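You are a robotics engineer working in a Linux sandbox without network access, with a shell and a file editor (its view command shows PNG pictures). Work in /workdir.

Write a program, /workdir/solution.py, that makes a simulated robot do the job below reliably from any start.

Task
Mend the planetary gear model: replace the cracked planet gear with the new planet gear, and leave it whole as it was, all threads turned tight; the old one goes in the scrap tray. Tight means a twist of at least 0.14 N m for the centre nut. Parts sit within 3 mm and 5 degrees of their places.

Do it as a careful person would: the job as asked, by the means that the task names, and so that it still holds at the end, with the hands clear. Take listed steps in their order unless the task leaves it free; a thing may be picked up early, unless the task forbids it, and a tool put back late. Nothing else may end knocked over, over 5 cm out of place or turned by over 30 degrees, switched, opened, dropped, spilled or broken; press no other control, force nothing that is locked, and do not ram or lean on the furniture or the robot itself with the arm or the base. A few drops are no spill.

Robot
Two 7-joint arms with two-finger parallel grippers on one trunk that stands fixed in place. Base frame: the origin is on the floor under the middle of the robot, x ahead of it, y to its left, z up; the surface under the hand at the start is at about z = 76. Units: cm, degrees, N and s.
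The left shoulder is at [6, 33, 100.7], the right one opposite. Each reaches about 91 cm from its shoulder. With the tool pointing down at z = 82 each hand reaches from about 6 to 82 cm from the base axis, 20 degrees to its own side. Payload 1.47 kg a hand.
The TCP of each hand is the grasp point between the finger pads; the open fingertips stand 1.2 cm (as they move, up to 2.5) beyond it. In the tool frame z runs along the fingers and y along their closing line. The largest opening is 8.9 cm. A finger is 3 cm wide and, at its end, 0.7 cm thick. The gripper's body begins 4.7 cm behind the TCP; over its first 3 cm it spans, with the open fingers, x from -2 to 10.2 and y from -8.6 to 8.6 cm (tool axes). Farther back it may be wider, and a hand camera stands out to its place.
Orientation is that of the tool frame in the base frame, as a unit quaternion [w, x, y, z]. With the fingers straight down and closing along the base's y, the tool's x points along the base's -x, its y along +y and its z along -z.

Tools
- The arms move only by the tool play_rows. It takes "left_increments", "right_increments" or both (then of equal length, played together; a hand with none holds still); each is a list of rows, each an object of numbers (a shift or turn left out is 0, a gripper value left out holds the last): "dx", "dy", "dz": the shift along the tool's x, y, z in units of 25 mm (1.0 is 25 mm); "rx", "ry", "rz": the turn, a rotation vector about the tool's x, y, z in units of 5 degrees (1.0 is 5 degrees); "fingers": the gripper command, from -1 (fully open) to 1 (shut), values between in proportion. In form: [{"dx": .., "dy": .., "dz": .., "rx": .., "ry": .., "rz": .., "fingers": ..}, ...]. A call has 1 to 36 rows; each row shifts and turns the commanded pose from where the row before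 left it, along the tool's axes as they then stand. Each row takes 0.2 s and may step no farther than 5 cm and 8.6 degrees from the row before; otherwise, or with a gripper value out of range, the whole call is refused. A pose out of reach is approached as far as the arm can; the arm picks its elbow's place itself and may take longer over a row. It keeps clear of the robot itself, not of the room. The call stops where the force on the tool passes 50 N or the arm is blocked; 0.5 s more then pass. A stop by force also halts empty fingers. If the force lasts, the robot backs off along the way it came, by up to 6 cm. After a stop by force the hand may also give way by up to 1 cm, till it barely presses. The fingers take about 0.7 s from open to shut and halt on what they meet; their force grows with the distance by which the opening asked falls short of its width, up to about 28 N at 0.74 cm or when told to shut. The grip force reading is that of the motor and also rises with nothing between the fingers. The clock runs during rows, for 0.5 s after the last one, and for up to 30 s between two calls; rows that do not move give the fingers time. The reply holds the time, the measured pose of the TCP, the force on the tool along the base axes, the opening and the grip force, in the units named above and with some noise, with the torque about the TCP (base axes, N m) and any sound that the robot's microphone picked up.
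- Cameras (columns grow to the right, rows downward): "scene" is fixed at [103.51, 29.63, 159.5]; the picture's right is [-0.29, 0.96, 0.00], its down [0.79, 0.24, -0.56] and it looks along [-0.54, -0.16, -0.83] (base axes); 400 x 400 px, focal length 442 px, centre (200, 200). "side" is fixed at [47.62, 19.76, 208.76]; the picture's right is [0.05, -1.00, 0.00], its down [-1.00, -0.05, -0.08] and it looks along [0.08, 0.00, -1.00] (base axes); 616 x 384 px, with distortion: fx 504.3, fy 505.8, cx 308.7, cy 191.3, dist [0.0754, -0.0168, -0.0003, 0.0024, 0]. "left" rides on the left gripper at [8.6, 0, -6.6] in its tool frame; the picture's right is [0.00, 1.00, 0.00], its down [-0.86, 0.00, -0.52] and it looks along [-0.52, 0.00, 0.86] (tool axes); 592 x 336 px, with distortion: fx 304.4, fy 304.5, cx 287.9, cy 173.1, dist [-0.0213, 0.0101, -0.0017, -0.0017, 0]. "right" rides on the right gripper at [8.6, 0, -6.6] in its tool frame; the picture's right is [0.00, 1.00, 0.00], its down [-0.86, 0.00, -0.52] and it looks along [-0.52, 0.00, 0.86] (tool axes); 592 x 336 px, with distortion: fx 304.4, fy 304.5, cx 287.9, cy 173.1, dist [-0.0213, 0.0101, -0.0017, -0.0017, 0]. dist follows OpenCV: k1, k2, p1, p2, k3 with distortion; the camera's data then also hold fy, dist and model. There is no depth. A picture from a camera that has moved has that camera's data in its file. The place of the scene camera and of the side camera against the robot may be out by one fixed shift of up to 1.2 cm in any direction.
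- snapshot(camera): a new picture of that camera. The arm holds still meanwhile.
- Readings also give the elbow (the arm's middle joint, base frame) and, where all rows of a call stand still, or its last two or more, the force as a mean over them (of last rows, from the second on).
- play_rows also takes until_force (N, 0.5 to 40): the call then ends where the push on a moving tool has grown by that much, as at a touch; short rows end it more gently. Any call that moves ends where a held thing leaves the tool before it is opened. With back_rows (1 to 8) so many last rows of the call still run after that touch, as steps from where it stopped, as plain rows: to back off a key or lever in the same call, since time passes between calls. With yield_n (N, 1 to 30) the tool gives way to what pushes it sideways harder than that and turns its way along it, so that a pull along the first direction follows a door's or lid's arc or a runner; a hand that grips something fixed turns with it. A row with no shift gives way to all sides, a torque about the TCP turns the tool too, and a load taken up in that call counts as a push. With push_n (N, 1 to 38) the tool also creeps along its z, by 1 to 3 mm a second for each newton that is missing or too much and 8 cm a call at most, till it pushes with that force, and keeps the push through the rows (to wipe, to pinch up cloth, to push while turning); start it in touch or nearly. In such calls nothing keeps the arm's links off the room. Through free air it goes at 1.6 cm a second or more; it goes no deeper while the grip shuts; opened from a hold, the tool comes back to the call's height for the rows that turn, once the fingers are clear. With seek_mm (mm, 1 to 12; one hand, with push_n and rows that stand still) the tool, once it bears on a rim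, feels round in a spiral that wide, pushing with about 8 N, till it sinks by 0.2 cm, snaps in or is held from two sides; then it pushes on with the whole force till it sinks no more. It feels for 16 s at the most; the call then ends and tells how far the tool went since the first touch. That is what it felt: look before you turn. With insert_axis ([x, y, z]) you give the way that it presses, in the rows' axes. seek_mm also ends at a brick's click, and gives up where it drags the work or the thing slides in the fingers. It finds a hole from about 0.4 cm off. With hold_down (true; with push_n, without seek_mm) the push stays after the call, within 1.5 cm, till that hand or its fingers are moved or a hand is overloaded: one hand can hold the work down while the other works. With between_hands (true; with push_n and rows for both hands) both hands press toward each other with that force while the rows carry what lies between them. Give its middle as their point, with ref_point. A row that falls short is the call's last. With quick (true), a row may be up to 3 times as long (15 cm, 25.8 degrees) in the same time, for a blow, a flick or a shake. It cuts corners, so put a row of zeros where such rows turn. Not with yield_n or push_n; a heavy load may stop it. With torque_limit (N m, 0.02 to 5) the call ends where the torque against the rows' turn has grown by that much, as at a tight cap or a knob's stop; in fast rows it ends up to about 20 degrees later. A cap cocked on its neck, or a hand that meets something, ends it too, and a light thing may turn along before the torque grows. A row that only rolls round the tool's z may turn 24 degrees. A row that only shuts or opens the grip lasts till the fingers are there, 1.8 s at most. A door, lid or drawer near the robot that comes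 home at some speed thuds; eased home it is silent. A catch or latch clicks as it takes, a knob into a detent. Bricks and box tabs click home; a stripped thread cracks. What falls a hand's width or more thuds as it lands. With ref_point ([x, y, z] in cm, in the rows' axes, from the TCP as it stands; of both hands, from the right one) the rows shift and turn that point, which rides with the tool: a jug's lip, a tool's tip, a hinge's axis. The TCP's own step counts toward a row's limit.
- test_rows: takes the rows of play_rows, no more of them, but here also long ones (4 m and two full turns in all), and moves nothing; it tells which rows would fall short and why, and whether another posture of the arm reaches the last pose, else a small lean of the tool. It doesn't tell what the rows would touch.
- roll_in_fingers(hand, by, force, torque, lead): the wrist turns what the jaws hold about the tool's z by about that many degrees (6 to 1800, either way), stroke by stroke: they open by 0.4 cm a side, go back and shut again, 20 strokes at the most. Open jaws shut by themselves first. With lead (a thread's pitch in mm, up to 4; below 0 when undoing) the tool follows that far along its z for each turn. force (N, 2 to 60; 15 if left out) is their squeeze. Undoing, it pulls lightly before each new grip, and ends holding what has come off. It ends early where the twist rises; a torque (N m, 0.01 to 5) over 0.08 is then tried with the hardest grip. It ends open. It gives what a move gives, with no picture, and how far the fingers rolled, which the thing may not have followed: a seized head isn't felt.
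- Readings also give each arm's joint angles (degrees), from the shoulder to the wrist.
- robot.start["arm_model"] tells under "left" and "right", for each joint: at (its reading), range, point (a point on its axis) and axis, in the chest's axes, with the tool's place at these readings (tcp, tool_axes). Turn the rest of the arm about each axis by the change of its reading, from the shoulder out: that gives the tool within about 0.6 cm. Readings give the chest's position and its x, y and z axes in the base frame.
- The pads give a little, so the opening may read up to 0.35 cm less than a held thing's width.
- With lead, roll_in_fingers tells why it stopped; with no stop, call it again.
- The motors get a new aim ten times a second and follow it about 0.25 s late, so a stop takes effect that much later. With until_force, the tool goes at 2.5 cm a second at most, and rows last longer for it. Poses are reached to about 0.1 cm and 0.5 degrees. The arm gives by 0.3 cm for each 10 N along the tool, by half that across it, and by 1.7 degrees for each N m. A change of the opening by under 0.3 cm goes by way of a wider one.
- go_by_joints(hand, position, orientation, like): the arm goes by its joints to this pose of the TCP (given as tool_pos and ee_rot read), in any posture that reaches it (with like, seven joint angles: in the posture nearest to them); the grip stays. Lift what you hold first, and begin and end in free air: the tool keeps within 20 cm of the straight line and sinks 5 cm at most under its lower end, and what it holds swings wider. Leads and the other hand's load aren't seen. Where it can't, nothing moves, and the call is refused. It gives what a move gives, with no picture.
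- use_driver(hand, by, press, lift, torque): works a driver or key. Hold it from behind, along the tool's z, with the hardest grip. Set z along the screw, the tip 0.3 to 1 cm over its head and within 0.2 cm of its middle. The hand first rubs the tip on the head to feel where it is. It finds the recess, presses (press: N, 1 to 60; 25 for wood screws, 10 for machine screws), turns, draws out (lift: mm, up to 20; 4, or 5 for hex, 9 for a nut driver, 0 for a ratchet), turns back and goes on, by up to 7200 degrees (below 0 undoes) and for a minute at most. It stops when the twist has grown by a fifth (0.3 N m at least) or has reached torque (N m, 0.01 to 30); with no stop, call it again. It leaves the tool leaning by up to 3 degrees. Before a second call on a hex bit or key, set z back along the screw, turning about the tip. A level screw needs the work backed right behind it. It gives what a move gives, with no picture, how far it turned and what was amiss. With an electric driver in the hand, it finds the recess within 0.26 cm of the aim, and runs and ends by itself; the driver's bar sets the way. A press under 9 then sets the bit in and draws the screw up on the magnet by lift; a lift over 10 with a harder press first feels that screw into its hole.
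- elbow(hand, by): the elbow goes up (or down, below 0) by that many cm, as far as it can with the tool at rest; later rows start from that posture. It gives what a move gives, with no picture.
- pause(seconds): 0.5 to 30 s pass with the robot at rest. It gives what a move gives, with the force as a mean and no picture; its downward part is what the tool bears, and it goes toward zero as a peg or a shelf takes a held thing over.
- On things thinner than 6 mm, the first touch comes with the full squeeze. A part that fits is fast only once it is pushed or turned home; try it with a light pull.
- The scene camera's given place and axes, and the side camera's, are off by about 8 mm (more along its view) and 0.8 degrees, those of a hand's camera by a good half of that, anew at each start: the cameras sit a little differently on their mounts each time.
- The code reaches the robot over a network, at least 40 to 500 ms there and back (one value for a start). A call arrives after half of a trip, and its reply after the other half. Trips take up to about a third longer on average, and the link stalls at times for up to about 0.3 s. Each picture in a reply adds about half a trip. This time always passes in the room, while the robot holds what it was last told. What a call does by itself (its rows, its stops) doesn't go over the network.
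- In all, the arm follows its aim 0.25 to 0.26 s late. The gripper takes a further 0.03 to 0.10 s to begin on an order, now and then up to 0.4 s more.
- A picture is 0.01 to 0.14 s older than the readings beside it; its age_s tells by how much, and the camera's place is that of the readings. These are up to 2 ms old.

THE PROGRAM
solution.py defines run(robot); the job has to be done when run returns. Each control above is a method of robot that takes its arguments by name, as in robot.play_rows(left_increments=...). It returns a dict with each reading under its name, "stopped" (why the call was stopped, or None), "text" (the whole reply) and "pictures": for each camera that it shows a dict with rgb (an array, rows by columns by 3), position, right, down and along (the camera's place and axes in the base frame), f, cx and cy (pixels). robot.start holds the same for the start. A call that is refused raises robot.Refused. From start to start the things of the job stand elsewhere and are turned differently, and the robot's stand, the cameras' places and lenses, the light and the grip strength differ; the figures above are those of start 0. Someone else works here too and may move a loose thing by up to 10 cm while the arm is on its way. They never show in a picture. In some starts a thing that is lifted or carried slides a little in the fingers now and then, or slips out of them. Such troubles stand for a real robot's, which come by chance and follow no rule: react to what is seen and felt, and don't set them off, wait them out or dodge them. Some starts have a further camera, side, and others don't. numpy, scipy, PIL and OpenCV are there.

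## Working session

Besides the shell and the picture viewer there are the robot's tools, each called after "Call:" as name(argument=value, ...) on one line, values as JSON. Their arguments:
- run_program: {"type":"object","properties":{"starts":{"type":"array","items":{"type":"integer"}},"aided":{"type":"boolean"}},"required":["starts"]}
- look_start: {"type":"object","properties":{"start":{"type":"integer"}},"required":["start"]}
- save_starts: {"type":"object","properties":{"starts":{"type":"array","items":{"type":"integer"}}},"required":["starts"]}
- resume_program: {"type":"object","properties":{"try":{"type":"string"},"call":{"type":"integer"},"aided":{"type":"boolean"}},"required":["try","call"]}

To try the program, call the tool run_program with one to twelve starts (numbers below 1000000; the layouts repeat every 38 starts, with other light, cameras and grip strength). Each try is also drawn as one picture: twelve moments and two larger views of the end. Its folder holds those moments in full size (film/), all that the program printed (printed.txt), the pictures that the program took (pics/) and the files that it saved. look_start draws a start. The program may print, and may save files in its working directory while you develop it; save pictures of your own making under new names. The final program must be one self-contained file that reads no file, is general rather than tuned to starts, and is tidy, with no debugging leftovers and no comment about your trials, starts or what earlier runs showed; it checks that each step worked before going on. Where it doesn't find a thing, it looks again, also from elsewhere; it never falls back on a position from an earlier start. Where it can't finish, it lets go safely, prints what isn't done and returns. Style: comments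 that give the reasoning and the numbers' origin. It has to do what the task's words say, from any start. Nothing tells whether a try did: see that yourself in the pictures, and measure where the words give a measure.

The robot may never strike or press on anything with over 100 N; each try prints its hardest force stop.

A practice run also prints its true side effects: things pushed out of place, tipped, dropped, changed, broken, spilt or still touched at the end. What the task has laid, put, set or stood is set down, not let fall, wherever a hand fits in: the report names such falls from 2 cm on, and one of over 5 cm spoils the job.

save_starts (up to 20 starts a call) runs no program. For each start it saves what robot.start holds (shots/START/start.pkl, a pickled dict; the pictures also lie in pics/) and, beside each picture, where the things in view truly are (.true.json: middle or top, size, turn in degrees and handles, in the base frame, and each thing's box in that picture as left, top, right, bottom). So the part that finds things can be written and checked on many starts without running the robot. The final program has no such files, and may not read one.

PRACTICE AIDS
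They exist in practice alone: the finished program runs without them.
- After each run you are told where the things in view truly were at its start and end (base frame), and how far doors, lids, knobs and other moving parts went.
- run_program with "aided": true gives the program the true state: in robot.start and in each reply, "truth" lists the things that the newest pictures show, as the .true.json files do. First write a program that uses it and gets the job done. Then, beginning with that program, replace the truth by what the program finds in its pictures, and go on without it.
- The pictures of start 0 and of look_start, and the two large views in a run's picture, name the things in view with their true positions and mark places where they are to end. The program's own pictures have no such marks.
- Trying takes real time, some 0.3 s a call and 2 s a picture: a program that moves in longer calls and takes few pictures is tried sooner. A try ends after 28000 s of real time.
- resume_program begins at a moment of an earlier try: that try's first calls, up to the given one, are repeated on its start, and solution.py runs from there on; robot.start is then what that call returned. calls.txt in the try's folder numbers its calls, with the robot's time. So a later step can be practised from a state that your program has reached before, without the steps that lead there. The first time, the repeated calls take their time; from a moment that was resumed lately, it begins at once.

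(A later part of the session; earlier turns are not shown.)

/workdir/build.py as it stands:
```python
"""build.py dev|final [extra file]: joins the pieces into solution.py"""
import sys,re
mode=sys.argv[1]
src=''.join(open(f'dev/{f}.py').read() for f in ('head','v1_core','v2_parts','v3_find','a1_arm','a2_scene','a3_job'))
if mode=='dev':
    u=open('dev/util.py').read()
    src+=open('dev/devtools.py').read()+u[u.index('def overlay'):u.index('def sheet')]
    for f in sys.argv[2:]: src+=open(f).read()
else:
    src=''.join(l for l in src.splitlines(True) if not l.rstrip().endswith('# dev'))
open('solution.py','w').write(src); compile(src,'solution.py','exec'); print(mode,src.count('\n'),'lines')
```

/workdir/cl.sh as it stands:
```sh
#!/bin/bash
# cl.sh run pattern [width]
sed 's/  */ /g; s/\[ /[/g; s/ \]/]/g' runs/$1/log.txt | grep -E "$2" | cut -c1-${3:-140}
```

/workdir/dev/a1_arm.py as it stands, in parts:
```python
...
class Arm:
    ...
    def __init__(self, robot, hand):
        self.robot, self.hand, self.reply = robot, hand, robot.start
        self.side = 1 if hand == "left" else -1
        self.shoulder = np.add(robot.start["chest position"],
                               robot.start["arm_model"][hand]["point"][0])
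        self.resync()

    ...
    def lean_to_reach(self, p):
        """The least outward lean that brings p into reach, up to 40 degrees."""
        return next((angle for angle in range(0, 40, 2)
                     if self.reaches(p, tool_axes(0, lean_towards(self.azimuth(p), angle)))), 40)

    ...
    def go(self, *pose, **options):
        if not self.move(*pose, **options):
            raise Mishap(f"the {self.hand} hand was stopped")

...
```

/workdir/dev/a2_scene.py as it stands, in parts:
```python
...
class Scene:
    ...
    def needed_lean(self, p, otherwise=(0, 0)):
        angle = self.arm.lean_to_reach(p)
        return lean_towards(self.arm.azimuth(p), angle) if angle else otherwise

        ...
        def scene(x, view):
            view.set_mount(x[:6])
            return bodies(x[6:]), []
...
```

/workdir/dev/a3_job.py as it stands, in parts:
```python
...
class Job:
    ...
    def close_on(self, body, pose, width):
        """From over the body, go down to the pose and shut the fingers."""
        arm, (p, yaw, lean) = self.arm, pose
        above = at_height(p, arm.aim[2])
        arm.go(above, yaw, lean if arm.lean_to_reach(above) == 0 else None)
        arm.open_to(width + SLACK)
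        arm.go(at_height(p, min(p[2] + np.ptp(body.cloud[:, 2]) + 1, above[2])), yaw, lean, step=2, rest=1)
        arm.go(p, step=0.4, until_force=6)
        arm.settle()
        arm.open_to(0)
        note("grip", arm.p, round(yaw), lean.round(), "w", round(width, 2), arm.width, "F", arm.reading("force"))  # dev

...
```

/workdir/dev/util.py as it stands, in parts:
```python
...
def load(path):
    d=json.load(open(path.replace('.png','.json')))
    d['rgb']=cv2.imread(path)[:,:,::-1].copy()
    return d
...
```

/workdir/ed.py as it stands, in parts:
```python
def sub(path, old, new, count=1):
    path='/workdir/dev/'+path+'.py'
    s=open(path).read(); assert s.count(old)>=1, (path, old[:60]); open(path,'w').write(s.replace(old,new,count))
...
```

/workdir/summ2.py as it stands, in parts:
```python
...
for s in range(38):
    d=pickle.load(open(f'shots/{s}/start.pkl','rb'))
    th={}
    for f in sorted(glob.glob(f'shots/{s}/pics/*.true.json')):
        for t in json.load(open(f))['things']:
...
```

```bash
cd /workdir; ls runs | tail -30
```

```text
024_start2
025_start10
025_start12
025_start13
025_start14
025_start15
025_start16
025_start17
025_start18
026_start15
026_start19
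026_start20
026_start21
026_start22
026_start23
026_start24
026_start25
026_start26
026_start27
027_start28
027_start29
027_start31
027_start32
027_start33
027_start34
027_start35
027_start36
027_start37
028_start35
028_start4
```

```bash
cd /workdir; ./cl.sh 028_start35 "." 230 | sed -n '/screwing the nut on t/,/stage/p' | head -60; echo; ./cl.sh 027_start33 "." 230 | grep -B8 -A6 "OUT OF REACH" | head -40
```

```text
===== screwing the nut on t 1071.3
 look 75 t 1077.0 [55.7 12. 109.1] yaw 157 lean [-10. -23.] w 8.83
 look 76 t 1081.2 [65.9 1.4 91.2] yaw 157 lean [0. 0.] w 8.83
 confirm centre nut [65.97 1.38 76.] 31.9 tilt 0.0 share 0.93 colour 0.8
 pose cost 5
 pose cost 5
 settled 5 [0.05 0.01 0.09]
grip [66.02 1.39 78.79] 152 [-0. -0.] w 2.6 0.0 F [-0.6 -0.9 -0.7]
MISHAP screwing the nut on the fingers missed the centre nut
 look 77 t 1105.8 [55.6 12.1 109.] yaw 157 lean [-10. -23.] w 8.84
 look 78 t 1110.0 [65.9 1.4 91.1] yaw 157 lean [0. 0.] w 8.84
 confirm centre nut [70.48 -6.2 76.] 37.6 tilt 0.0 share 0.94 colour 0.76
 pose cost 9
 pose cost 9
 STOP 1112.3 OUT OF REACH ['left hand out of reach, approached as far as the arm can: row 2 (row 2: the arm is stretched; short '] [67.71 -1.54 91.2] w 8.84
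MISHAP screwing the nut on the left hand was stopped
 look 79 t 1118.5 [58. 8.6 108.9] yaw 155 lean [-11. -23.] w 8.84
 look 80 t 1123.2 [70.4 -6.1 90.9] yaw 149 lean [-7. -12.] w 8.84
 confirm centre nut [70.46 -6.2 76.] 36.9 tilt 0.0 share 0.98 colour 0.8
 pose cost 8
 pose cost 8
 settled 2 [-0.01 0.01 -0.]
grip [70.29 -6.12 78.92] 157 [-4. -9.] w 2.6 2.6 F [0.9 -0.4 0.1]
 look 81 t 1134.2 [70.3 -6.1 78.9] yaw 157 lean [-4. -9.] w 2.6
 grasp [-0.32 0. 2.91] share 0.62 tilt 0.0 off axis 
 pose cost 50
MISHAP screwing the nut on the centre nut needs another grip
 pose cost 4
 park [46.8 17.7 76.] 153 [-4. -8.]
 carry 34.0 5 [4 4 4 4 6 6 6 7 7 6 6 4]
 touch 0.02
 look 82 t 1155.0 [45.6 19.7 109.] yaw 162 lean [-8. -24.] w 8.87
 look 83 t 1159.3 [46.8 17.8 91.1] yaw 162 lean [0. 0.] w 8.87
 confirm centre nut [46.75 17.72 76.] 31.8 tilt 0.0 share 0.98 colour 0.81
 pose cost 10
 pose cost 10
 settled 5 [0.05 -0.04 -0.09]
grip [46.81 17.69 78.62] 152 [-0. -0.] w 2.6 2.59 F [-0.5 -0.3 0.2]
 look 84 t 1175.2 [46.8 17.7 78.6] yaw 152 lean [-0. -0.] w 2.59
 grasp [-0.07 0.01 2.62] share 0.63 tilt 0.0 off axis 
 pose cost 49
 carry 15.0 123 [4 7 8 10 12 14]
 look 85 t 1181.9 [61.7 16. 89.2] yaw 274 lean [-0. 0.] w 2.59
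 slide px 0.16 share 0.83 w 2.59
 model [61.68 16.05 76. -89.66 -1.19 1.77 52.6 2.11] [0.85 0.89 0.77 0.8 0.33 0.57 0.67 0.86 0.79 0.81 0.8]
 pose cost 49
 settled 5 [0. -0.1 -0.11]
 stage centre nut 0 [0. 0. 0.] short 0.11 off(tool) [-0.04 0.04] F [-0.1 -0.8 -2.7]

 settled 5 [0.11 0.06 0.]
grip [61.36 -8.11 79.75] 153 [-0. -0.] w 1.88 0.04 F [-0.5 -0.3 -0.3]
MISHAP putting the new planet gear on the fingers missed the new planet gear
 look 38 t 540.8 [50.9 8.3 108.9] yaw 151 lean [-12. -22.] w 8.87
 look 39 t 545.5 [61.4 -8.1 91.2] yaw 151 lean [0. 0.] w 8.87
 confirm new planet gear [67.45 -7.33 76.] 3.1 tilt 0.0 share 0.81 colour 1.0
 pose cost 6
 pose cost 6
 STOP 548.3 OUT OF REACH ['left hand out of reach, approached as far as the arm can: row 2 (row 2: the arm is stretched; short '] [63.8 -7.69 90.99] w 8.87
MISHAP putting the new planet gear on the left hand was stopped
 look 40 t 554.4 [53.8 8.3 108.9] yaw 153 lean [-11. -22.] w 8.87
 look 41 t 559.2 [67.3 -7.3 91.1] yaw 147 lean [-5. -8.] w 8.87
 confirm new planet gear [67.46 -7.34 76.] 3.0 tilt 0.0 share 0.78 colour 1.0
 pose cost 6
 pose cost 6
```

```bash
cd /workdir; ./cl.sh 028_start4 "=====|UNMESHED|DETECT|raised|MISHAP|STOP|model \[" 170 | sed -n '/putting the spider/,$p' | head -50
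```

```text
===== putting the spider on t 769.2
 model [66.64 21.07 76. -90.23 0.98 -2.51 64.78 -0.14] [0.86 0.99 0.82 0.83 0.75 0.97 0.79 0.8]
 model [66.66 21.08 76. -90.19 1.05 -2.69 64.78 -0.14] [0.86 0.68 0.76 0.76 0.57 0.63 0.56 0.81]
 model [66.63 21.08 76. -90.08 1.5 -2.82 66.4 -0.14] [0.77 0.85 0.68 0.81 0.59 0.76 0.77 0.76]
===== probe ((4, -15),) t 822.7
 model [66.65 21.08 76. -90.11 1.62 -2.65 66.7 -0.14] [0.75 0.86 0.7 0.81 0.63 0.66 0.85 0.75 0.87]
UNMESHED 4 -15
 model [66.66 21.09 76. -90.25 1.83 -2.63 67.51 -0.14] [0.8 0.95 0.75 0.83 0.35 0.72 0.56 0.71 0.91]
 raised? [0. -0. 1.23] 0.67
DETECT ('sun gear', np.float64(1.23))
 model [66.66 21.08 76. -90.14 4.9 -8.43 81.2 -0.14] [0.67 0.8 0.53 0.74 0.4 0.67 0.6 0.71 0.92]
 raised? [-0. -0. 0.82] 0.47
 raised? [-0. -0. 1.51] 0.62
DETECT ('sun gear', np.float64(1.51))
 model [66.7 21.08 76. -90.1 4.23 -7.58 78.25 -0.14] [0.72 0.78 0.37 0.29 0.54 0.71 0.88 0.38 0.43]
 model [66.7 21.08 76. -90.12 12.88 -23.38 117.76 -0.14] [0.72 0.78 0.64 0.86 0.59 0.75 0.88 0.71 0.9]
 raised? [0. -0.01 0.75] 0.53
DETECT None
===== putting the sun crank on t 964.7
 model [66.71 21.08 76. -90.1 12.89 -23.58 118.48 -0.14] [0.73 0.78 0.67 0.87 0.7 0.71 0.88 0.75 0.89]
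 raised? [0. -0. 0.43] 0.55
 model [66.68 21.09 76. -90.04 13.01 -24.29 119.18 -0.14] [0.86 0.7 0.71 0.81 0.13 0.78 0. 0.83 0.9]
MISHAP putting the sun crank on the sun crank does not go on
 model [66.71 21.08 76. -90.03 12.79 -23.76 88.28 -0.14] [0.72 0.8 0.68 0.87 0.65 0.8 0.88 0.73 0.9]
 raised? [0. -0. 0.81] 0.53
 raised? [0. 0. 1.] 0.58
 model [66.69 21.08 76. -90.08 12.83 -23.76 88.45 -0.14] [0.77 0.73 0.78 0.82 0. 0.8 0. 0.74 0.83]
 model [66.68 21.12 76. -90.02 7.96 -14.67 66.47 -0.14] [0.73 0.98 0.74 0.75 0.56 0.74 0.69 0.79 0.93]
===== putting the crank collar on t 1286.1
 model [66.7 21.11 76. -89.91 7.94 -14.51 66.27 -0.14] [0.72 0.82 0.67 0.57 0.44 0.77 0.82 0.93 0.87 0.64]
 model [66.67 21.09 76. -89.87 7.94 -14.27 66.83 -0.14] [0.68 0.79 0.76 0.82 0.58 0.72 0.77 0.93 0.92 0.67]
===== screwing the nut on t 1344.7
 model [66.67 21.13 76. -90.05 8.02 -13.98 67.18 -0.14] [0.84 0.97 0.77 0.79 0.38 0.5 0.4 0.71 0.86 0.78 0.95]
 STOP 1607.9 stopped in row 22 (left hand): the torque grew by the amount asked; the commanded pose is now the measured one [] [66.9 21.04 87.35] w 2.6
 model [66.91 21.04 76. -91.65 8.31 -14.62 70.22 -0.1] [0.74 0.99 0.75 0.88 0.2 0.7 0.07 0.75 0.92 0.62 0.89]
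===== checking that the cracked gear is still in the tray t 1660.6
```

```bash
cd /workdir; cat dev/probe_drop.py; cat an.sh; cat sm.sh; cat ed.py; cat dev/lab.py; ls runs/027_start33 | head -20; cat runs/027_start33/printed.txt | tail -20
```

```text
# ---- practice only: lets each step's part fall once on its way, to exercise the recovery
DROP_ZONE = (6.0, 11.0)
_attempt, _follow = Job.attempt, Arm.follow
def attempt(self, what, step):
    _D['drop'] = True; _D['job'] = self
    _D.setdefault('rng', np.random.default_rng(int(abs(self.arm.p[0] * 1000 + self.arm.p[1] * 77))))
    return _attempt(self, what, step)
def follow(self, poses):
    job = _D['job']
    if _D['drop']:
        want = _D['rng'].uniform(*DROP_ZONE)
        d = [flat_distance(p[0], job.model.axis) for p in poses]
        k = int(np.argmin(np.abs(np.array(d) - want)))
        if abs(d[k] - want) < 1.5:
            _D['drop'] = False
            _follow(self, poses[:k + 1])
            note('DROP', job.scene.held.name, 'dist', round(d[k], 1), 'height', round(job.held_body().p[2] - 76, 1), self.p)
            self.open_to(self.width + 0.8); self.play([{}] * 2); self.open_to(0)
            raise Mishap('dropped on purpose')
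    return _follow(self, poses)
Job.attempt, Arm.follow = attempt, follow
#!/bin/bash
# an.sh prefix: anomalies and margins
for d in runs/$1*; do echo "## $d $(grep END $d/log.txt) $(grep ' twist' $d/log.txt | tail -1)"; sed 's/  */ /g; s/\[ /[/g; s/ \]/]/g' $d/log.txt | awk '/stage/{for(i=1;i<=NF;i++) if($i=="short" && $(i+1)>0.2) print} /MISHAP|STOP|DROP|examined|rescue/{print} /pose cost/{if($3>150)print}' | cut -c1-${2:-150}; done
grep -h "confirm" runs/$1*/log.txt | sed 's/  */ /g' | awk '{n=$2; for(i=1;i<=NF;i++){if($i=="share")s=$(i+1); if($i=="colour")c=$(i+1)}; print n, s, c}' | sort -k1,1 -k2n | awk '{k=$1; if(k!=last){printf "\n%s:", k; n=0}; last=k; if(n++<6) printf " %s/%s", $2, $3}'; echo
#!/bin/bash
# sm.sh run-prefix [grep -E pattern]: compact summary of each run dir
for d in runs/$1*; do echo "## $d"; sed 's/  */ /g; s/\[ /[/g; s/ \]/]/g' $d/log.txt | grep -E "${2:-stage|MISHAP|STOP|twist|slide|END|pull}" | awk '/twist/{printf "%s ",$3; t=1; next}{if(t)print ""; t=0; print}' | cut -c1-${3:-130}; done
def sub(path, old, new, count=1):
    path='/workdir/dev/'+path+'.py'
    s=open(path).read(); assert s.count(old)>=1, (path, old[:60]); open(path,'w').write(s.replace(old,new,count))
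def between(path, a, b, new):
    path='/workdir/dev/'+path+'.py'
    s=open(path).read(); i=s.index(a); j=s.index(b,i) if b else len(s); open(path,'w').write(s[:i]+new+s[j:])
import sys,glob,pickle,os
sys.path.insert(0,'/workdir')
src=''.join(open(f'/workdir/dev/{f}.py').read() for f in ('head','v1_core','v2_parts','v3_find','a1_arm','a2_scene','a3_job'))
exec(compile(src,'sol','exec'))
exec(open('/workdir/dev/util.py').read())
np.set_printoptions(suppress=True,linewidth=200,precision=2)
def note(*a): pass
def dev_overlay(*a): pass
def dev_map(*a): pass
def runviews(run):
    run=glob.glob(f'/workdir/runs/{run}*')[0]
    P=sorted(glob.glob(run+'/pics/*_left.png'),key=lambda f:int(f.split('/')[-1].split('_')[0]))
    P=[p for p in P if '/000_' not in p]
    V=pickle.load(open(run+'/views.pkl','rb'))
    def get(n):
        r=V[n-1]; pic=load(P[n-1]); v=View(pic,Body(None,*r['camera']) if 'camera' in r else camera_pose(pic),V[-1]['mount']); v.tool=Body(None,*r['tool']); v.in_hand=finger_bodies(v.tool.p,v.tool.R,r['w']); v.rec=r; v.n=n; return v
    return V,get
def tagged(run,tag):
    V,get=runviews(run)
    return [(get(r['n']),[f for f in r['fits'] if f[0]==tag]) for r in V if any(f[0]==tag for f in r['fits'])]
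calls.txt
film
film.png
log.txt
map013.png
map014.png
map018.png
map022.png
map026.png
map031.png
map036.png
map038.png
map040.png
map045.png
map050.png
map055.png
map060.png
map066.png
o002_1_gear_model.jpg
o003_2_gear_model.jpg
While putting the new planet gear on: the fingers missed the new planet gear; trying again.
While putting the new planet gear on: the left hand was stopped; trying again.
The gear model is mended.
```

```bash
cd /workdir; python - <<'E'
from ed import *
sub('a3_job',"arm.go(above, yaw, lean if arm.lean_to_reach(above) == 0 else None)","arm.go(above, yaw, self.scene.needed_lean(above, lean))")
import json,glob,pickle,numpy as np
rows=[]
for s in range(38):
    try: st=pickle.load(open(f'shots/{s}/start.pkl','rb'))
    except Exception as e: print(s,e); continue
    sh=np.add(st['chest position'],st['arm_model']['left']['point'][0])
    d={}
    for f in glob.glob(f'shots/{s}/pics/*.true.json'):
        j=json.load(open(f))
        items=j if isinstance(j,list) else j.get('things',j)
        for t in items:
            if isinstance(t,dict): d[t.get('name')]=t
    if s==0: print(list(d), d[list(d)[0]])
    def pos(k):
        t=[v for n,v in d.items() if k in n][0]
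        return np.array(t.get('middle',t.get('top')))
    g,tr=pos('new'),pos('tray')
    rows.append((s,*g[:2].round(),round(np.hypot(*(g-sh)[:2])),*tr[:2].round(),round(np.hypot(*(tr-sh)[:2]))))
for r in sorted(rows,key=lambda r:-r[3])[:10]: print([int(v) for v in r])
print()
for r in sorted(rows,key=lambda r:-r[6])[:6]: print([int(v) for v in r])
E
```

```text
['planet carrier', 'sun gear', 'planet gear', 'three-armed spider', 'sun crank', 'crank collar', 'centre nut', 'cracked planet gear', 'scrap tray', 'dust cloth', 'planetary gear board'] {'name': 'planet carrier', 'centre': [61.8, 16.0, 80.3], 'size': [9.0, 9.0, 4.2], 'yaw': -90.0, 'tilt': 0, 'foot_top_z': [78.2, 82.5], 'box': [148, 215, 208, 273]}Traceback (most recent call last):
  File "<stdin>", line 19, in <module>
  File "<stdin>", line 17, in pos
IndexError: list index out of range
```

```bash
cd /workdir; python - <<'E'
import json,glob,pickle,numpy as np
rows=[]
for s in range(38):
    st=pickle.load(open(f'shots/{s}/start.pkl','rb'))
    sh=np.add(st['chest position'],st['arm_model']['left']['point'][0])
    items=[]
    for f in glob.glob(f'shots/{s}/pics/*.true.json'):
        j=json.load(open(f)); items+= j if isinstance(j,list) else j.get('things',j)
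    c=[t for t in items if t['name']=='planet carrier'][0]['centre']
    g=[t['centre'] for t in items if 'planet gear' in t['name'] and np.hypot(t['centre'][0]-c[0],t['centre'][1]-c[1])>7]
    tr=[t['centre'] for t in items if 'tray' in t['name']]
    if not g or not tr: print(s,'missing',len(g),len(tr)); continue
    g,tr=np.array(g[0]),np.array(tr[0])
    rows.append((s,*g[:2].round(),round(np.hypot(*(g-sh)[:2])),*tr[:2].round(),round(np.hypot(*(tr-sh)[:2]))))
for r in sorted(rows,key=lambda r:-r[3])[:12]: print([int(v) for v in r])
print()
for r in sorted(rows,key=lambda r:-r[6])[:6]: print([int(v) for v in r])
print(sorted(set(t['name'] for s in range(38) for f in glob.glob(f'shots/{s}/pics/*.true.json') for t in (lambda j: j if isinstance(j,list) else j.get('things',j))(json.load(open(f))))))
E
grep -n "needed_lean(above" dev/a3_job.py
```

```text
141:        arm.go(above, yaw, self.scene.needed_lean(above, lean))Traceback (most recent call last):
  File "<stdin>", line 11, in <module>
KeyError: 'centre'
```

```bash
cd /workdir; python - <<'E'
import json,glob,pickle,numpy as np
rows=[]
P=lambda t: t.get('centre',t.get('top'))
names=set()
for s in range(38):
    st=pickle.load(open(f'shots/{s}/start.pkl','rb'))
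    sh=np.add(st['chest position'],st['arm_model']['left']['point'][0])
    items=[]
    for f in glob.glob(f'shots/{s}/pics/*.true.json'):
        j=json.load(open(f)); items+= j if isinstance(j,list) else j.get('things',j)
    names|={t['name'] for t in items}
    items=[t for t in items if P(t)]
    c=P([t for t in items if t['name']=='planet carrier'][0])
    g=[P(t) for t in items if 'planet gear' in t['name'] and np.hypot(P(t)[0]-c[0],P(t)[1]-c[1])>7]
    tr=[P(t) for t in items if 'tray' in t['name']]
    if not g or not tr: print(s,'missing',len(g),len(tr)); continue
    g,tr=np.array(g[0]),np.array(tr[0])
    rows.append((s,*g[:2].round(),round(np.hypot(*(g-sh)[:2])),*tr[:2].round(),round(np.hypot(*(tr-sh)[:2]))))
for r in sorted(rows,key=lambda r:-r[3])[:12]: print([int(v) for v in r])
print()
for r in sorted(rows,key=lambda r:-r[6])[:6]: print([int(v) for v in r])
print(sorted(names))
E
```

```text
[1, 71, -12, 79, 75, 37, 69]
[3, 76, -4, 79, 74, 44, 69]
[23, 70, -4, 74, 62, 44, 57]
[10, 65, -10, 73, 73, 34, 67]
[20, 72, 2, 73, 74, 48, 70]
[22, 69, -2, 73, 64, 39, 59]
[30, 72, 1, 73, 79, 39, 73]
[31, 73, 4, 73, 73, 42, 68]
[5, 63, -10, 71, 73, 36, 67]
[6, 69, 0, 71, 78, 46, 73]
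[13, 69, -1, 71, 71, 36, 65]
[17, 64, -6, 70, 68, 37, 62]

[6, 69, 0, 71, 78, 46, 73]
[30, 72, 1, 73, 79, 39, 73]
[2, 71, 10, 68, 77, 39, 72]
[18, 61, 0, 64, 78, 41, 72]
[20, 72, 2, 73, 74, 48, 70]
[0, 60, -5, 66, 75, 38, 69]
['cam crank', 'centre nut', 'cracked planet gear', 'crank collar', 'dust cloth', 'orange t-shirt', 'planet carrier', 'planet gear', 'planetary gear board', 'scrap tray', 'sun crank', 'sun gear', 'three-armed spider']
```

```bash
cd /workdir; python build.py dev dev/probe_drop.py
```

```text
dev 2021 lines
```

Call:
run_program(starts=[7,12])

```text
start 7: the program ran to its end; ended at 647 s after 303 calls; force stops 0; side effects: none; picture: runs/029_start7/film.png
truly, at the start (base frame, cm): planet carrier middle [61.8, 16.0, 80.3], turned -90.0 degrees; sun gear middle [61.8, 16.0, 81.3], turned -90.0 degrees; planet gear middle [60.4, 0.3, 77.2], turned -144.0 degrees; planet gear middle [64.7, 17.7, 80.0], turned -42.0 degrees; planet gear middle [58.9, 17.7, 80.1], turned 174.0 degrees; three-armed spider middle [61.8, 15.2, 81.7], turned -90.0 degrees; sun crank middle [63.8, 14.8, 84.2], turned -30.0 degrees; crank collar middle [61.8, 16.0, 84.3], turned -90.0 degrees; centre nut middle [61.8, 16.0, 85.6], turned -90.0 degrees; cracked planet gear middle [61.8, 12.6, 80.0], turned 102.0 degrees; scrap tray top [69.7, 38.8, 76.4], turned -75.0 degrees; planetary gear board middle [61.0, 16.0, 81.0], turned -90.0 degrees; scrap tray middle [69.7, 38.8, 77.5], turned -75.0 degrees; dust cloth middle [51.2, -30.1, 76.1]
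truly, at the end (base frame, cm): planet carrier middle [61.5, 16.4, 80.3], turned -89.0 degrees; sun gear middle [61.6, 16.3, 81.3], turned -89.0 degrees; planet gear middle [60.4, 0.3, 77.2], turned -144.0 degrees; planet gear middle [64.5, 18.0, 80.0], turned -41.0 degrees; planet gear middle [58.6, 18.0, 80.1], turned 175.0 degrees; three-armed spider middle [61.6, 15.5, 81.7], turned -89.0 degrees; sun crank middle [63.6, 15.2, 84.2], turned -29.0 degrees; crank collar middle [63.8, 3.0, 76.5], turned 66.0 degrees; centre nut middle [48.2, 26.2, 76.7], turned 135.0 degrees; cracked planet gear middle [61.6, 13.0, 80.0], turned 103.0 degrees; scrap tray top [69.7, 38.8, 76.4], turned -75.0 degrees; planetary gear board middle [60.8, 16.3, 81.0], turned -89.0 degrees; cam model middle [98.8, -2.0, 91.0], turned -90.0 degrees; dust cloth middle [51.2, -30.1, 76.1]; scrap tray middle [69.7, 38.8, 77.5], turned -75.0 degrees
While taking the centre nut off: dropped on purpose; trying again.
While taking the crank collar off: the model has been moved; trying again.
While taking the crank collar off: dropped on purpose; trying again.
While taking the crank collar off: the left hand was stopped; trying again.
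While taking the crank collar off: the left hand was stopped; trying again.
While taking the crank collar off: the left hand was stopped; trying again.
While taking the crank collar off: the left hand was stopped; trying again.
While taking the crank collar off: the left hand was stopped; trying again.
While taking the crank collar off: the left hand was stopped; trying again.
While taking the crank collar off: the left hand was stopped; trying again.
While taking the crank collar off: the left hand was stopped; trying again.
While taking the crank collar off: the left hand was stopped; trying again.
While taking the crank collar off: the left hand was stopped; trying again.
Stopped because taking the crank collar off did not succeed. Not done: taking the crank collar off; taking the sun crank off; taking the spider off; scrapping the cracked gear; putting the new planet gear on; putting the spider on; putting the sun crank on; putting the crank collar on; screwing the nut on; checking that the cracked gear is still in the tray.

start 12: the program ran to its end; ended at 2157 s after 1036 calls; force stops 0; side effects: none; picture: runs/029_start12/film.png
truly, at the start (base frame, cm): planet carrier middle [56.8, 16.0, 80.3], turned -90.0 degrees; sun gear middle [56.8, 16.0, 81.3], turned -90.0 degrees; planet gear middle [51.9, -5.8, 77.2], turned 113.0 degrees; planet gear middle [59.7, 17.7, 80.0], turned -42.0 degrees; planet gear middle [53.9, 17.7, 80.1], turned 174.0 degrees; three-armed spider middle [56.8, 15.1, 81.7], turned -90.0 degrees; sun crank middle [58.8, 14.8, 84.2], turned -30.0 degrees; crank collar middle [56.8, 16.0, 84.3], turned -90.0 degrees; centre nut middle [56.8, 16.0, 85.6], turned -90.0 degrees; cracked planet gear middle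 [56.8, 12.6, 80.0], turned 102.0 degrees; scrap tray top [55.8, 36.3, 76.4], turned -96.0 degrees; scrap tray middle [55.8, 36.3, 77.5], turned -96.0 degrees; planetary gear board middle [56.0, 16.0, 81.0], turned -90.0 degrees; dust cloth middle [46.2, -30.2, 76.1]
truly, at the end (base frame, cm): planet carrier middle [56.8, 16.0, 80.3], turned -91.0 degrees; sun gear middle [56.8, 16.0, 81.3], turned -92.0 degrees; planet gear middle [56.8, 12.7, 80.0], turned 176.0 degrees; planet gear middle [59.7, 17.7, 80.0], turned -40.0 degrees; planet gear middle [53.9, 17.7, 80.1], turned 175.0 degrees; three-armed spider middle [56.1, 16.5, 81.7], turned 149.0 degrees; sun crank middle [58.8, 14.8, 84.2], turned -32.0 degrees; centre nut middle [56.8, 16.0, 85.6], turned -147.0 degrees; cracked planet gear middle [55.8, 36.6, 77.5], turned 22.0 degrees; scrap tray top [56.0, 37.0, 76.4], turned -97.0 degrees; scrap tray middle [56.0, 37.0, 77.5], turned -97.0 degrees; planetary gear board middle [56.0, 16.0, 81.0], turned -90.0 degrees; dust cloth middle [46.2, -30.2, 76.1]
truly, parts that move: cam crank turns from 0 (shut) to 360 (open) degrees: -0 at the start, -0 to -0 on the way, -0 at the end
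While taking the centre nut off: dropped on purpose; trying again.
While taking the crank collar off: dropped on purpose; trying again.
While taking the sun crank off: dropped on purpose; trying again.
While taking the spider off: dropped on purpose; trying again.
While scrapping the cracked gear: dropped on purpose; trying again.
While putting the new planet gear on: dropped on purpose; trying again.
While putting the new planet gear on: the new planet gear has slid in the fingers; trying again.
While putting the spider on: dropped on purpose; trying again.
While putting the sun crank on: dropped on purpose; trying again.
While putting the crank collar on: dropped on purpose; trying again.
While screwing the nut on: dropped on purpose; trying again.
The gear model is mended.
```

```bash
cd /workdir; ./cl.sh 029_start7 "." 260 | sed -n '/taking the centre nut off/,$p' | grep -v "  fit \|^ fit" | head -90
```

```text
===== taking the centre nut off t 118.1
 look 14 t 123.3 [53.3 18.6 108.8] yaw 163 lean [-7. -24.] w 8.9
 look 15 t 127.4 [61.6 16. 91.] yaw 163 lean [0. 0.] w 8.9
 model [61.78 16.01 75.99 -90.15 -0.05 0.02 59.22 1.07] [0.72 0.96 0.74 0.9 0.68 0.74 0.4 0.88 0.81 0.71 1. 0.71]
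 confirm centre nut [61.78 16.01 84.95] -88.4 tilt 0.2 share 0.83 colour 0.82
 pose cost 29
 pose cost 29
 settled 1 [-0.01 -0.02 0.01]
grip [61.76 15.98 87.66] 32 [-0. 0.] w 2.6 2.61 F [-0.3 -0.7 -0.6]
 turned 32 72 w 2.61 F [-4.7 0.2 8.5] M -0.05 dp [0.02 -0.06 0.02]
 turned 72 323 w 2.61 F [-5.9 1.9 10.] M -0.05 dp [-0.03 0.05 0.12]
 settled 3 [-0. -0.01 -0.06]
 turned 23 323 w 2.62 F [-1.6 0.5 7.9] M -0.01 dp [0.03 -0.01 0.13]
 settled 3 [0.02 -0.01 -0.01]
 turned 23 323 w 2.59 F [-3.5 2.9 7.9] M -0.05 dp [0.02 0.01 0.11]
 settled 5 [-0. 0.07 0.02]
 turned 23 323 w 2.6 F [-5.1 2. 7.] M -0.06 dp [0.01 0.06 0.11]
 settled 5 [0.01 -0.02 -0.]
 turned 23 323 w 2.61 F [-4.7 0.7 8.1] M -0.01 dp [-0. 0.03 0.09]
 pull False
 settled 1 [0.01 0.01 -0.05]
 turned 23 323 w 2.57 F [-3.7 1. 6.5] M -0.03 dp [0.02 0.01 0.06]
 pull False
 settled 5 [-0.02 0.01 -0.]
 turned 23 323 w 2.6 F [-5.5 -0.5 8.6] M 0.02 dp [-0.04 0.04 0.1]
 pull False
 settled 5 [-0. 0.04 0.01]
 turned 23 323 w 2.61 F [-1.6 -0.5 5.9] M 0.0 dp [0.02 0.01 0.04]
 pull True
 look 16 t 279.2 [61.8 16.1 88.4] yaw 323 lean [0. 0.] w 2.61
 grasp [0.06 -0. 2.7] share 0.64 tilt 0.4 off axis [0.14 0.08 -0.84]
 pose cost 4
 park [48.3 26. 76.] 320 [-0. -0.]
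 carry 17.0 4 [14 14 10 8 6 6]
DROP centre nut dist 9.8 height 3.5 [53.82 22.01 82.25]
MISHAP taking the centre nut off dropped on purpose
 look 17 t 302.6 [53.3 18.6 108.8] yaw 163 lean [-7. -24.] w 8.89
 changes [[58.7, 20.9, 80.8], [62.9, 11.2, 79.1], [66.8, 15.8, 80.8]] lost at [53.8 22. 80.2]
 look 18 t 307.7 [55.9 17.9 90.8] yaw 47 lean [0. 0.] w 8.89
 look 19 t 312.0 [62.5 20. 90.6] yaw 167 lean [0. 0.] w 8.89
 look 20 t 316.5 [57.5 24.6 90.8] yaw 287 lean [0. 0.] w 8.89
 examined centre nut [58.7 20.9 80.8] [61.14 20.87 80.] tilt 60 score 0.0
 look 21 t 340.3 [59.8 8.8 90.8] yaw 39 lean [0. 0.] w 8.89
 look 22 t 344.6 [66.7 9.8 90.6] yaw 159 lean [0. 0.] w 8.89
 look 23 t 349.2 [62.3 15. 90.7] yaw 279 lean [0. 0.] w 8.89
 examined centre nut [62.9 11.2 79.1] [63.78 11.95 78.92] tilt 99 score 0.0
 look 24 t 370.4 [63.9 13.1 90.6] yaw 44 lean [0. 0.] w 8.89
 look 25 t 374.7 [70.6 14.8 90.7] yaw 164 lean [0. 0.] w 8.89
 look 26 t 379.1 [65.8 19.7 90.7] yaw 284 lean [0. 0.] w 8.89
 examined centre nut [66.8 15.8 80.8] [66.42 16.92 80.44] tilt 53 score 0.0
 look 27 t 399.9 [51.1 19.1 90.8] yaw 47 lean [0. 0.] w 8.89
 look 28 t 404.3 [57.6 21.1 90.8] yaw 167 lean [0. 0.] w 8.89
 look 29 t 408.6 [52.7 25.9 90.8] yaw 287 lean [0. 0.] w 8.89
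 examined centre nut [53.8 22. 80.2] [53.81 22.06 78.1] tilt 2 score 0.97
 pose cost 35
 pose cost 35
 settled 1 [0.02 -0.01 -0.05]
grip [53.82 22.06 80.72] 322 [0. 0.] w 2.6 2.61 F [0.9 0. -0.3]
 look 30 t 433.9 [53.8 22.1 80.7] yaw 322 lean [0. 0.] w 2.61
 grasp [-0.08 0. 2.63] share 0.52 tilt 0.0 off axis 
 pose cost 7
 park [48.3 26. 76.] 315 [0. 0.]
 carry 7.0 7 [6 6 6]
 touch -0.01
 look 31 t 446.5 [48.3 26.3 90.9] yaw 315 lean [0. 0.] w 3.94
 confirm centre nut [48.26 26.13 75.99] 15.1 tilt 0.0 share 0.92 colour 0.83
===== taking the crank collar off t 446.5
 look 32 t 454.1 [53.2 18.6 109.] yaw 163 lean [-7. -24.] w 8.88
 look 33 t 458.0 [61.7 16. 91.] yaw 163 lean [0. 0.] w 8.88
 model [61.71 16.19 75.99 -90.48 -0.15 -0.13 59.01 1.05] [0.35 0.39 0.38 0.47 0.67 0.38 0.4 0.38 0.55 0.38 0.39]
 look 34 t 460.9 [61.7 16. 91.] yaw 163 lean [0. 0.] w 8.88
 confirm gear model [61.64 16.34 75.99] -89.8 tilt 0.0 share 0.78 colour 0.81
MISHAP taking the crank collar off the model has been moved
 look 35 t 469.5 [53.1 18.9 109.2] yaw 163 lean [-7. -24.] w 8.88
 look 36 t 473.6 [61.6 16.3 91.] yaw 163 lean [0. 0.] w 8.88
 model [61.61 16.31 75.99 -89.63 0.01 -0.03 59.25 0.98] [0.74 0.97 0.81 0.91 0.63 0.74 0.71 0.87 0.87 0.6 0.89]
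 confirm crank collar [61.61 16.32 83.78] -88.8 tilt 0.3 share 0.86 colour 0.95
 pose cost 3
 pose cost 3
 settled 2 [-0. -0.02 0.03]
grip [61.61 16.3 86.51] 166 [-0. -0.] w 2.2 2.19 F [1.1 -0.9 1.]
 look 37 t 484.5 [61.6 16.3 86.5] yaw 166 lean [-0. -0.] w 2.19
 grasp [-0.06 0. 2.73] share 0.76 tilt 0.3 off axis [-0.06 0.01 -0.01]
 pose cost 0
 park [66.3 2. 76.] 166 [-0. -0.]
 carry 15.0 0 [14 14 14 11 8 7]
DROP crank collar dist 10.4 height 6.7 [64.83 6.49 85.43]
MISHAP taking the crank collar off dropped on purpose
 look 38 t 502.3 [53. 18.8 109.1] yaw 163 lean [-7. -24.] w 8.92
 changes [[63.7, 3.1, 77.0]] lost at [64.8 6.4 83.1]
```

```bash
cd /workdir; ./cl.sh 029_start7 "." 330 | sed -n '/DROP crank collar/,$p' | grep -v "^ fit" | head -40; tail -32 runs/029_start7/calls.txt | cut -c1-200
```

```text
DROP crank collar dist 10.4 height 6.7 [64.83 6.49 85.43]
MISHAP taking the crank collar off dropped on purpose
 look 38 t 502.3 [53. 18.8 109.1] yaw 163 lean [-7. -24.] w 8.92
 changes [[63.7, 3.1, 77.0]] lost at [64.8 6.4 83.1]
 look 39 t 507.8 [60.2 0.9 91.1] yaw 33 lean [0. 0.] w 8.92
 STOP 510.9 OUT OF REACH ['left hand out of reach, approached as far as the arm can: row 11 (row 11: joint 1 at its end (1 is a'] [64.93 1.21 90.98] w 8.92
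MISHAP taking the crank collar off the left hand was stopped
 look 40 t 517.0 [53. 18.8 109.2] yaw 163 lean [-7. -24.] w 8.92
 changes [[63.7, 3.1, 77.0]] lost at [64.8 6.4 83.1]
 look 41 t 522.6 [60.4 1. 91.1] yaw 33 lean [0. 0.] w 8.92
 STOP 525.9 OUT OF REACH ['left hand out of reach, approached as far as the arm can: row 11 (row 11: joint 1 at its end (1 is a'] [65.05 1.42 91.07] w 8.92
MISHAP taking the crank collar off the left hand was stopped
 look 42 t 532.0 [53. 19. 109.] yaw 163 lean [-7. -24.] w 8.92
 changes [[63.7, 3.1, 77.0]] lost at [64.8 6.4 83.1]
 look 43 t 537.4 [60.3 0.8 91.1] yaw 33 lean [0. 0.] w 8.92
 STOP 540.6 OUT OF REACH ['left hand out of reach, approached as far as the arm can: row 11 (row 11: joint 1 at its end (1 is a'] [64.97 1.36 91.04] w 8.92
MISHAP taking the crank collar off the left hand was stopped
 look 44 t 546.6 [53. 18.9 108.9] yaw 163 lean [-7. -24.] w 8.92
 changes [[63.7, 3.1, 77.0]] lost at [64.8 6.4 83.1]
 look 45 t 552.1 [60.4 0.8 91.] yaw 33 lean [0. 0.] w 8.92
 STOP 555.3 OUT OF REACH ['left hand out of reach, approached as far as the arm can: row 11 (row 11: joint 1 at its end (1 is a'] [65.09 1.24 91.04] w 8.92
MISHAP taking the crank collar off the left hand was stopped
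 look 46 t 561.3 [52.9 19. 108.8] yaw 163 lean [-7. -24.] w 8.92
 changes [[63.7, 3.1, 77.0]] lost at [64.8 6.4 83.1]
 look 47 t 566.8 [60.4 1. 90.9] yaw 33 lean [0. 0.] w 8.92
 STOP 569.9 OUT OF REACH ['left hand out of reach, approached as far as the arm can: row 11 (row 11: joint 1 at its end (1 is a'] [65.09 1.28 91.02] w 8.92
MISHAP taking the crank collar off the left hand was stopped
 look 48 t 576.0 [53.1 19. 108.9] yaw 163 lean [-7. -24.] w 8.92
 changes [[63.7, 3.1, 77.0]] lost at [64.8 6.4 83.1]
 look 49 t 581.4 [60.3 1. 90.9] yaw 33 lean [0. 0.] w 8.92
 STOP 584.6 OUT OF REACH ['left hand out of reach, approached as far as the arm can: row 11 (row 11: joint 1 at its end (1 is a'] [65.24 1.44 90.97] w 8.92
MISHAP taking the crank collar off the left hand was stopped
 look 50 t 591.5 [53.1 18.8 109.1] yaw 163 lean [-7. -24.] w 8.92
 changes [[63.7, 3.1, 77.0]] lost at [64.8 6.4 83.1]
 look 51 t 597.0 [60.4 0.7 91.] yaw 33 lean [0. 0.] w 8.92
 STOP 600.1 OUT OF REACH ['left hand out of reach, approached as far as the arm can: row 11 (row 11: joint 1 at its end (1 is a'] [64.96 1.31 91.03] w 8.92
MISHAP taking the crank collar off the left hand was stopped
 look 52 t 606.2 [53.1 18.9 109.1] yaw 163 lean [-7. -24.] w 8.92
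 changes [[63.7, 3.1, 77.0]] lost at [64.8 6.4 83.1]
 look 53 t 611.6 [60.4 0.8 91.1] yaw 33 lean [0. 0.] w 8.92
272 591.5 s play_rows
273 591.6 s snapshot
274 597.0 s play_rows
275 597.1 s snapshot
276 600.1 s play_rows
277 601.4 s play_rows
278 602.2 s play_rows
279 603.1 s play_rows
280 606.2 s play_rows
281 606.3 s snapshot
282 611.6 s play_rows
283 611.8 s snapshot
284 614.6 s play_rows
285 615.8 s play_rows
286 616.7 s play_rows
287 617.6 s play_rows
288 620.6 s play_rows
289 620.8 s snapshot
290 626.1 s play_rows
291 626.3 s snapshot
292 629.2 s play_rows
293 630.5 s play_rows
294 631.4 s play_rows
295 632.2 s play_rows
296 635.3 s play_rows
297 635.5 s snapshot
298 640.8 s play_rows
299 640.9 s snapshot
300 643.9 s play_rows
301 645.2 s play_rows
302 646.0 s play_rows
303 646.9 s play_rows
```

```bash
cd /workdir; python - <<'E'
import pickle,numpy as np
st=pickle.load(open('shots/7/start.pkl','rb'))
m=st['arm_model']['left']
for k,v in m.items(): print(k,np.round(v,2).tolist() if not isinstance(v,(str,dict)) else v)
print(st['left_joint angles'], st['chest position'])
E
ls runs/029_start7/pics | tail -4; cat runs/029_start7/pics/$(ls runs/029_start7/pics | tail -2 | head -1) | head -c 900; grep -h "OUT OF REACH" runs/0*/log.txt | sed 's/  */ /g' | cut -c1-220 | awk '{$2=""; print}' | sort | uniq -c | sort -rn | head -20
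```

```text
at [-60.41, -39.72, 41.34, 128.95, 25.13, 83.66, 150.71]
range [[-175.0, 175.0], [-116.0, 118.0], [-175.0, 175.0], [-3.0, 181.0], [-175.0, 175.0], [-95.0, 178.0], [-175.0, 175.0]]
point [[6.0, 33.0, 0.0], [6.0, 33.0, 0.0], [-3.24, 16.72, 22.54], [1.27, 17.64, 25.06], [33.24, 31.8, 28.24], [33.24, 31.8, 28.24], [39.87, 35.52, 18.54]]
axis [[0.0, 0.0, -1.0], [-0.87, 0.49, 0.0], [0.32, 0.56, -0.77], [-0.4, 0.81, 0.42], [-0.87, -0.49, 0.11], [-0.49, 0.87, 0.0], [0.0, 0.0, 1.0]]
335_left.json
335_left.png
337_left.json
337_left.png
{"position": [53.07, -3.77, 97.45], "right": [-0.5366, 0.8438, 0.0041], "down": [0.7228, 0.4571, 0.5184], "along": [0.4355, 0.281, -0.8551], "f": 304.4, "cx": 287.9, "cy": 173.1, "fy": 304.5, "dist": [-0.0213, 0.0101, -0.0017, -0.0017, 0], "model": "radial", "age_s": 0.09}      1 STOP  OUT OF REACH ['left hand out of reach, approached as far as the arm can: row 35 (row 35: joint 1 at its end (1 is a'] [73.88 27.15 80.45] w 1.4
      1 STOP  OUT OF REACH ['left hand out of reach, approached as far as the arm can: row 3 (row 3: joint 1 at its end (1 is at '] [73.25 27.7 82.92] w 2.65
      1 STOP  OUT OF REACH ['left hand out of reach, approached as far as the arm can: row 2 (row 2: the arm is stretched; short '] [73.84 27.21 80.25] w 1.4
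      1 STOP  OUT OF REACH ['left hand out of reach, approached as far as the arm can: row 2 (row 2: the arm is stretched; short '] [73.74 27.33 80.2 ] w 1.4
      1 STOP  OUT OF REACH ['left hand out of reach, approached as far as the arm can: row 2 (row 2: the arm is stretched; short '] [73.72 27.38 80.33] w 1.4
      1 STOP  OUT OF REACH ['left hand out of reach, approached as far as the arm can: row 2 (row 2: the arm is stretched; short '] [73.63 27.52 80.26] w 1.4
      1 STOP  OUT OF REACH ['left hand out of reach, approached as far as the arm can: row 2 (row 2: the arm is stretched; short '] [73.63 27.49 80.13] w 1.4
      1 STOP  OUT OF REACH ['left hand out of reach, approached as far as the arm can: row 2 (row 2: the arm is stretched; short '] [73.6 27.61 80.3 ] w 1.4
      1 STOP  OUT OF REACH ['left hand out of reach, approached as far as the arm can: row 2 (row 2: the arm is stretched; short '] [73.59 27.57 80.2 ] w 1.4
      1 STOP  OUT OF REACH ['left hand out of reach, approached as far as the arm can: row 2 (row 2: the arm is stretched; short '] [73.55 27.61 80.17] w 1.4
      1 STOP  OUT OF REACH ['left hand out of reach, approached as far as the arm can: row 2 (row 2: the arm is stretched; short '] [73.54 27.62 80.25] w 1.4
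      1 STOP  OUT OF REACH ['left hand out of reach, approached as far as the arm can: row 2 (row 2: the arm is stretched; short '] [73.48 27.67 80.25] w 1.4
      1 STOP  OUT OF REACH ['left hand out of reach, approached as far as the arm can: row 2 (row 2: the arm is stretched; short '] [67.71 -1.54 91.2 ] w 8.84
      1 STOP  OUT OF REACH ['left hand out of reach, approached as far as the arm can: row 2 (row 2: the arm is stretched; short '] [63.8 -7.69 90.99] w 8.87
      1 STOP  OUT OF REACH ['left hand out of reach, approached as far as the arm can: row 2 (row 2: joint 1 at its end (1 is at '] [73.85 27.42 80.39] w 1.4
      1 STOP  OUT OF REACH ['left hand out of reach, approached as far as the arm can: row 11 (row 11: joint 1 at its end (1 is a'] [65.24 1.44 90.97] w 8.92
      1 STOP  OUT OF REACH ['left hand out of reach, approached as far as the arm can: row 11 (row 11: joint 1 at its end (1 is a'] [65.15 1.4 91.02] w 8.92
      1 STOP  OUT OF REACH ['left hand out of reach, approached as far as the arm can: row 11 (row 11: joint 1 at its end (1 is a'] [65.09 1.28 91.02] w 8.92
      1 STOP  OUT OF REACH ['left hand out of reach, approached as far as the arm can: row 11 (row 11: joint 1 at its end (1 is a'] [65.09 1.24 91.04] w 8.92
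      1 STOP  OUT OF REACH ['left hand out of reach, approached as far as the arm can: row 11 (row 11: joint 1 at its end (1 is a'] [65.05 1.42 91.07] w 8.92Traceback (most recent call last):
  File "<stdin>", line 4, in <module>
    return _wrapfunc(a, 'round', decimals=decimals, out=out)
    return _wrapit(obj, method, *args, **kwds)
    result = getattr(arr, method)(*args, **kwds)
numpy._core._exceptions._UFuncOutputCastingError: Cannot cast ufunc 'multiply' output from dtype('float64') to dtype('bool') with casting rule 'same_kind'
```

```bash
cd /workdir; cat > solution.py <<'E'
def run(robot):
    r = robot.start
    print(r['text'][:1500])
E
grep -n "" runs/029_start7/calls.txt | sed -n '195,205p'
```

```text
195:195 458.0 s play_rows
196:196 458.2 s snapshot
197:197 460.9 s play_rows
198:198 461.0 s snapshot
199:199 465.2 s play_rows
200:200 466.0 s play_rows
201:201 466.9 s play_rows
202:202 469.5 s play_rows
203:203 469.6 s snapshot
204:204 473.6 s play_rows
205:205 473.8 s snapshot
```

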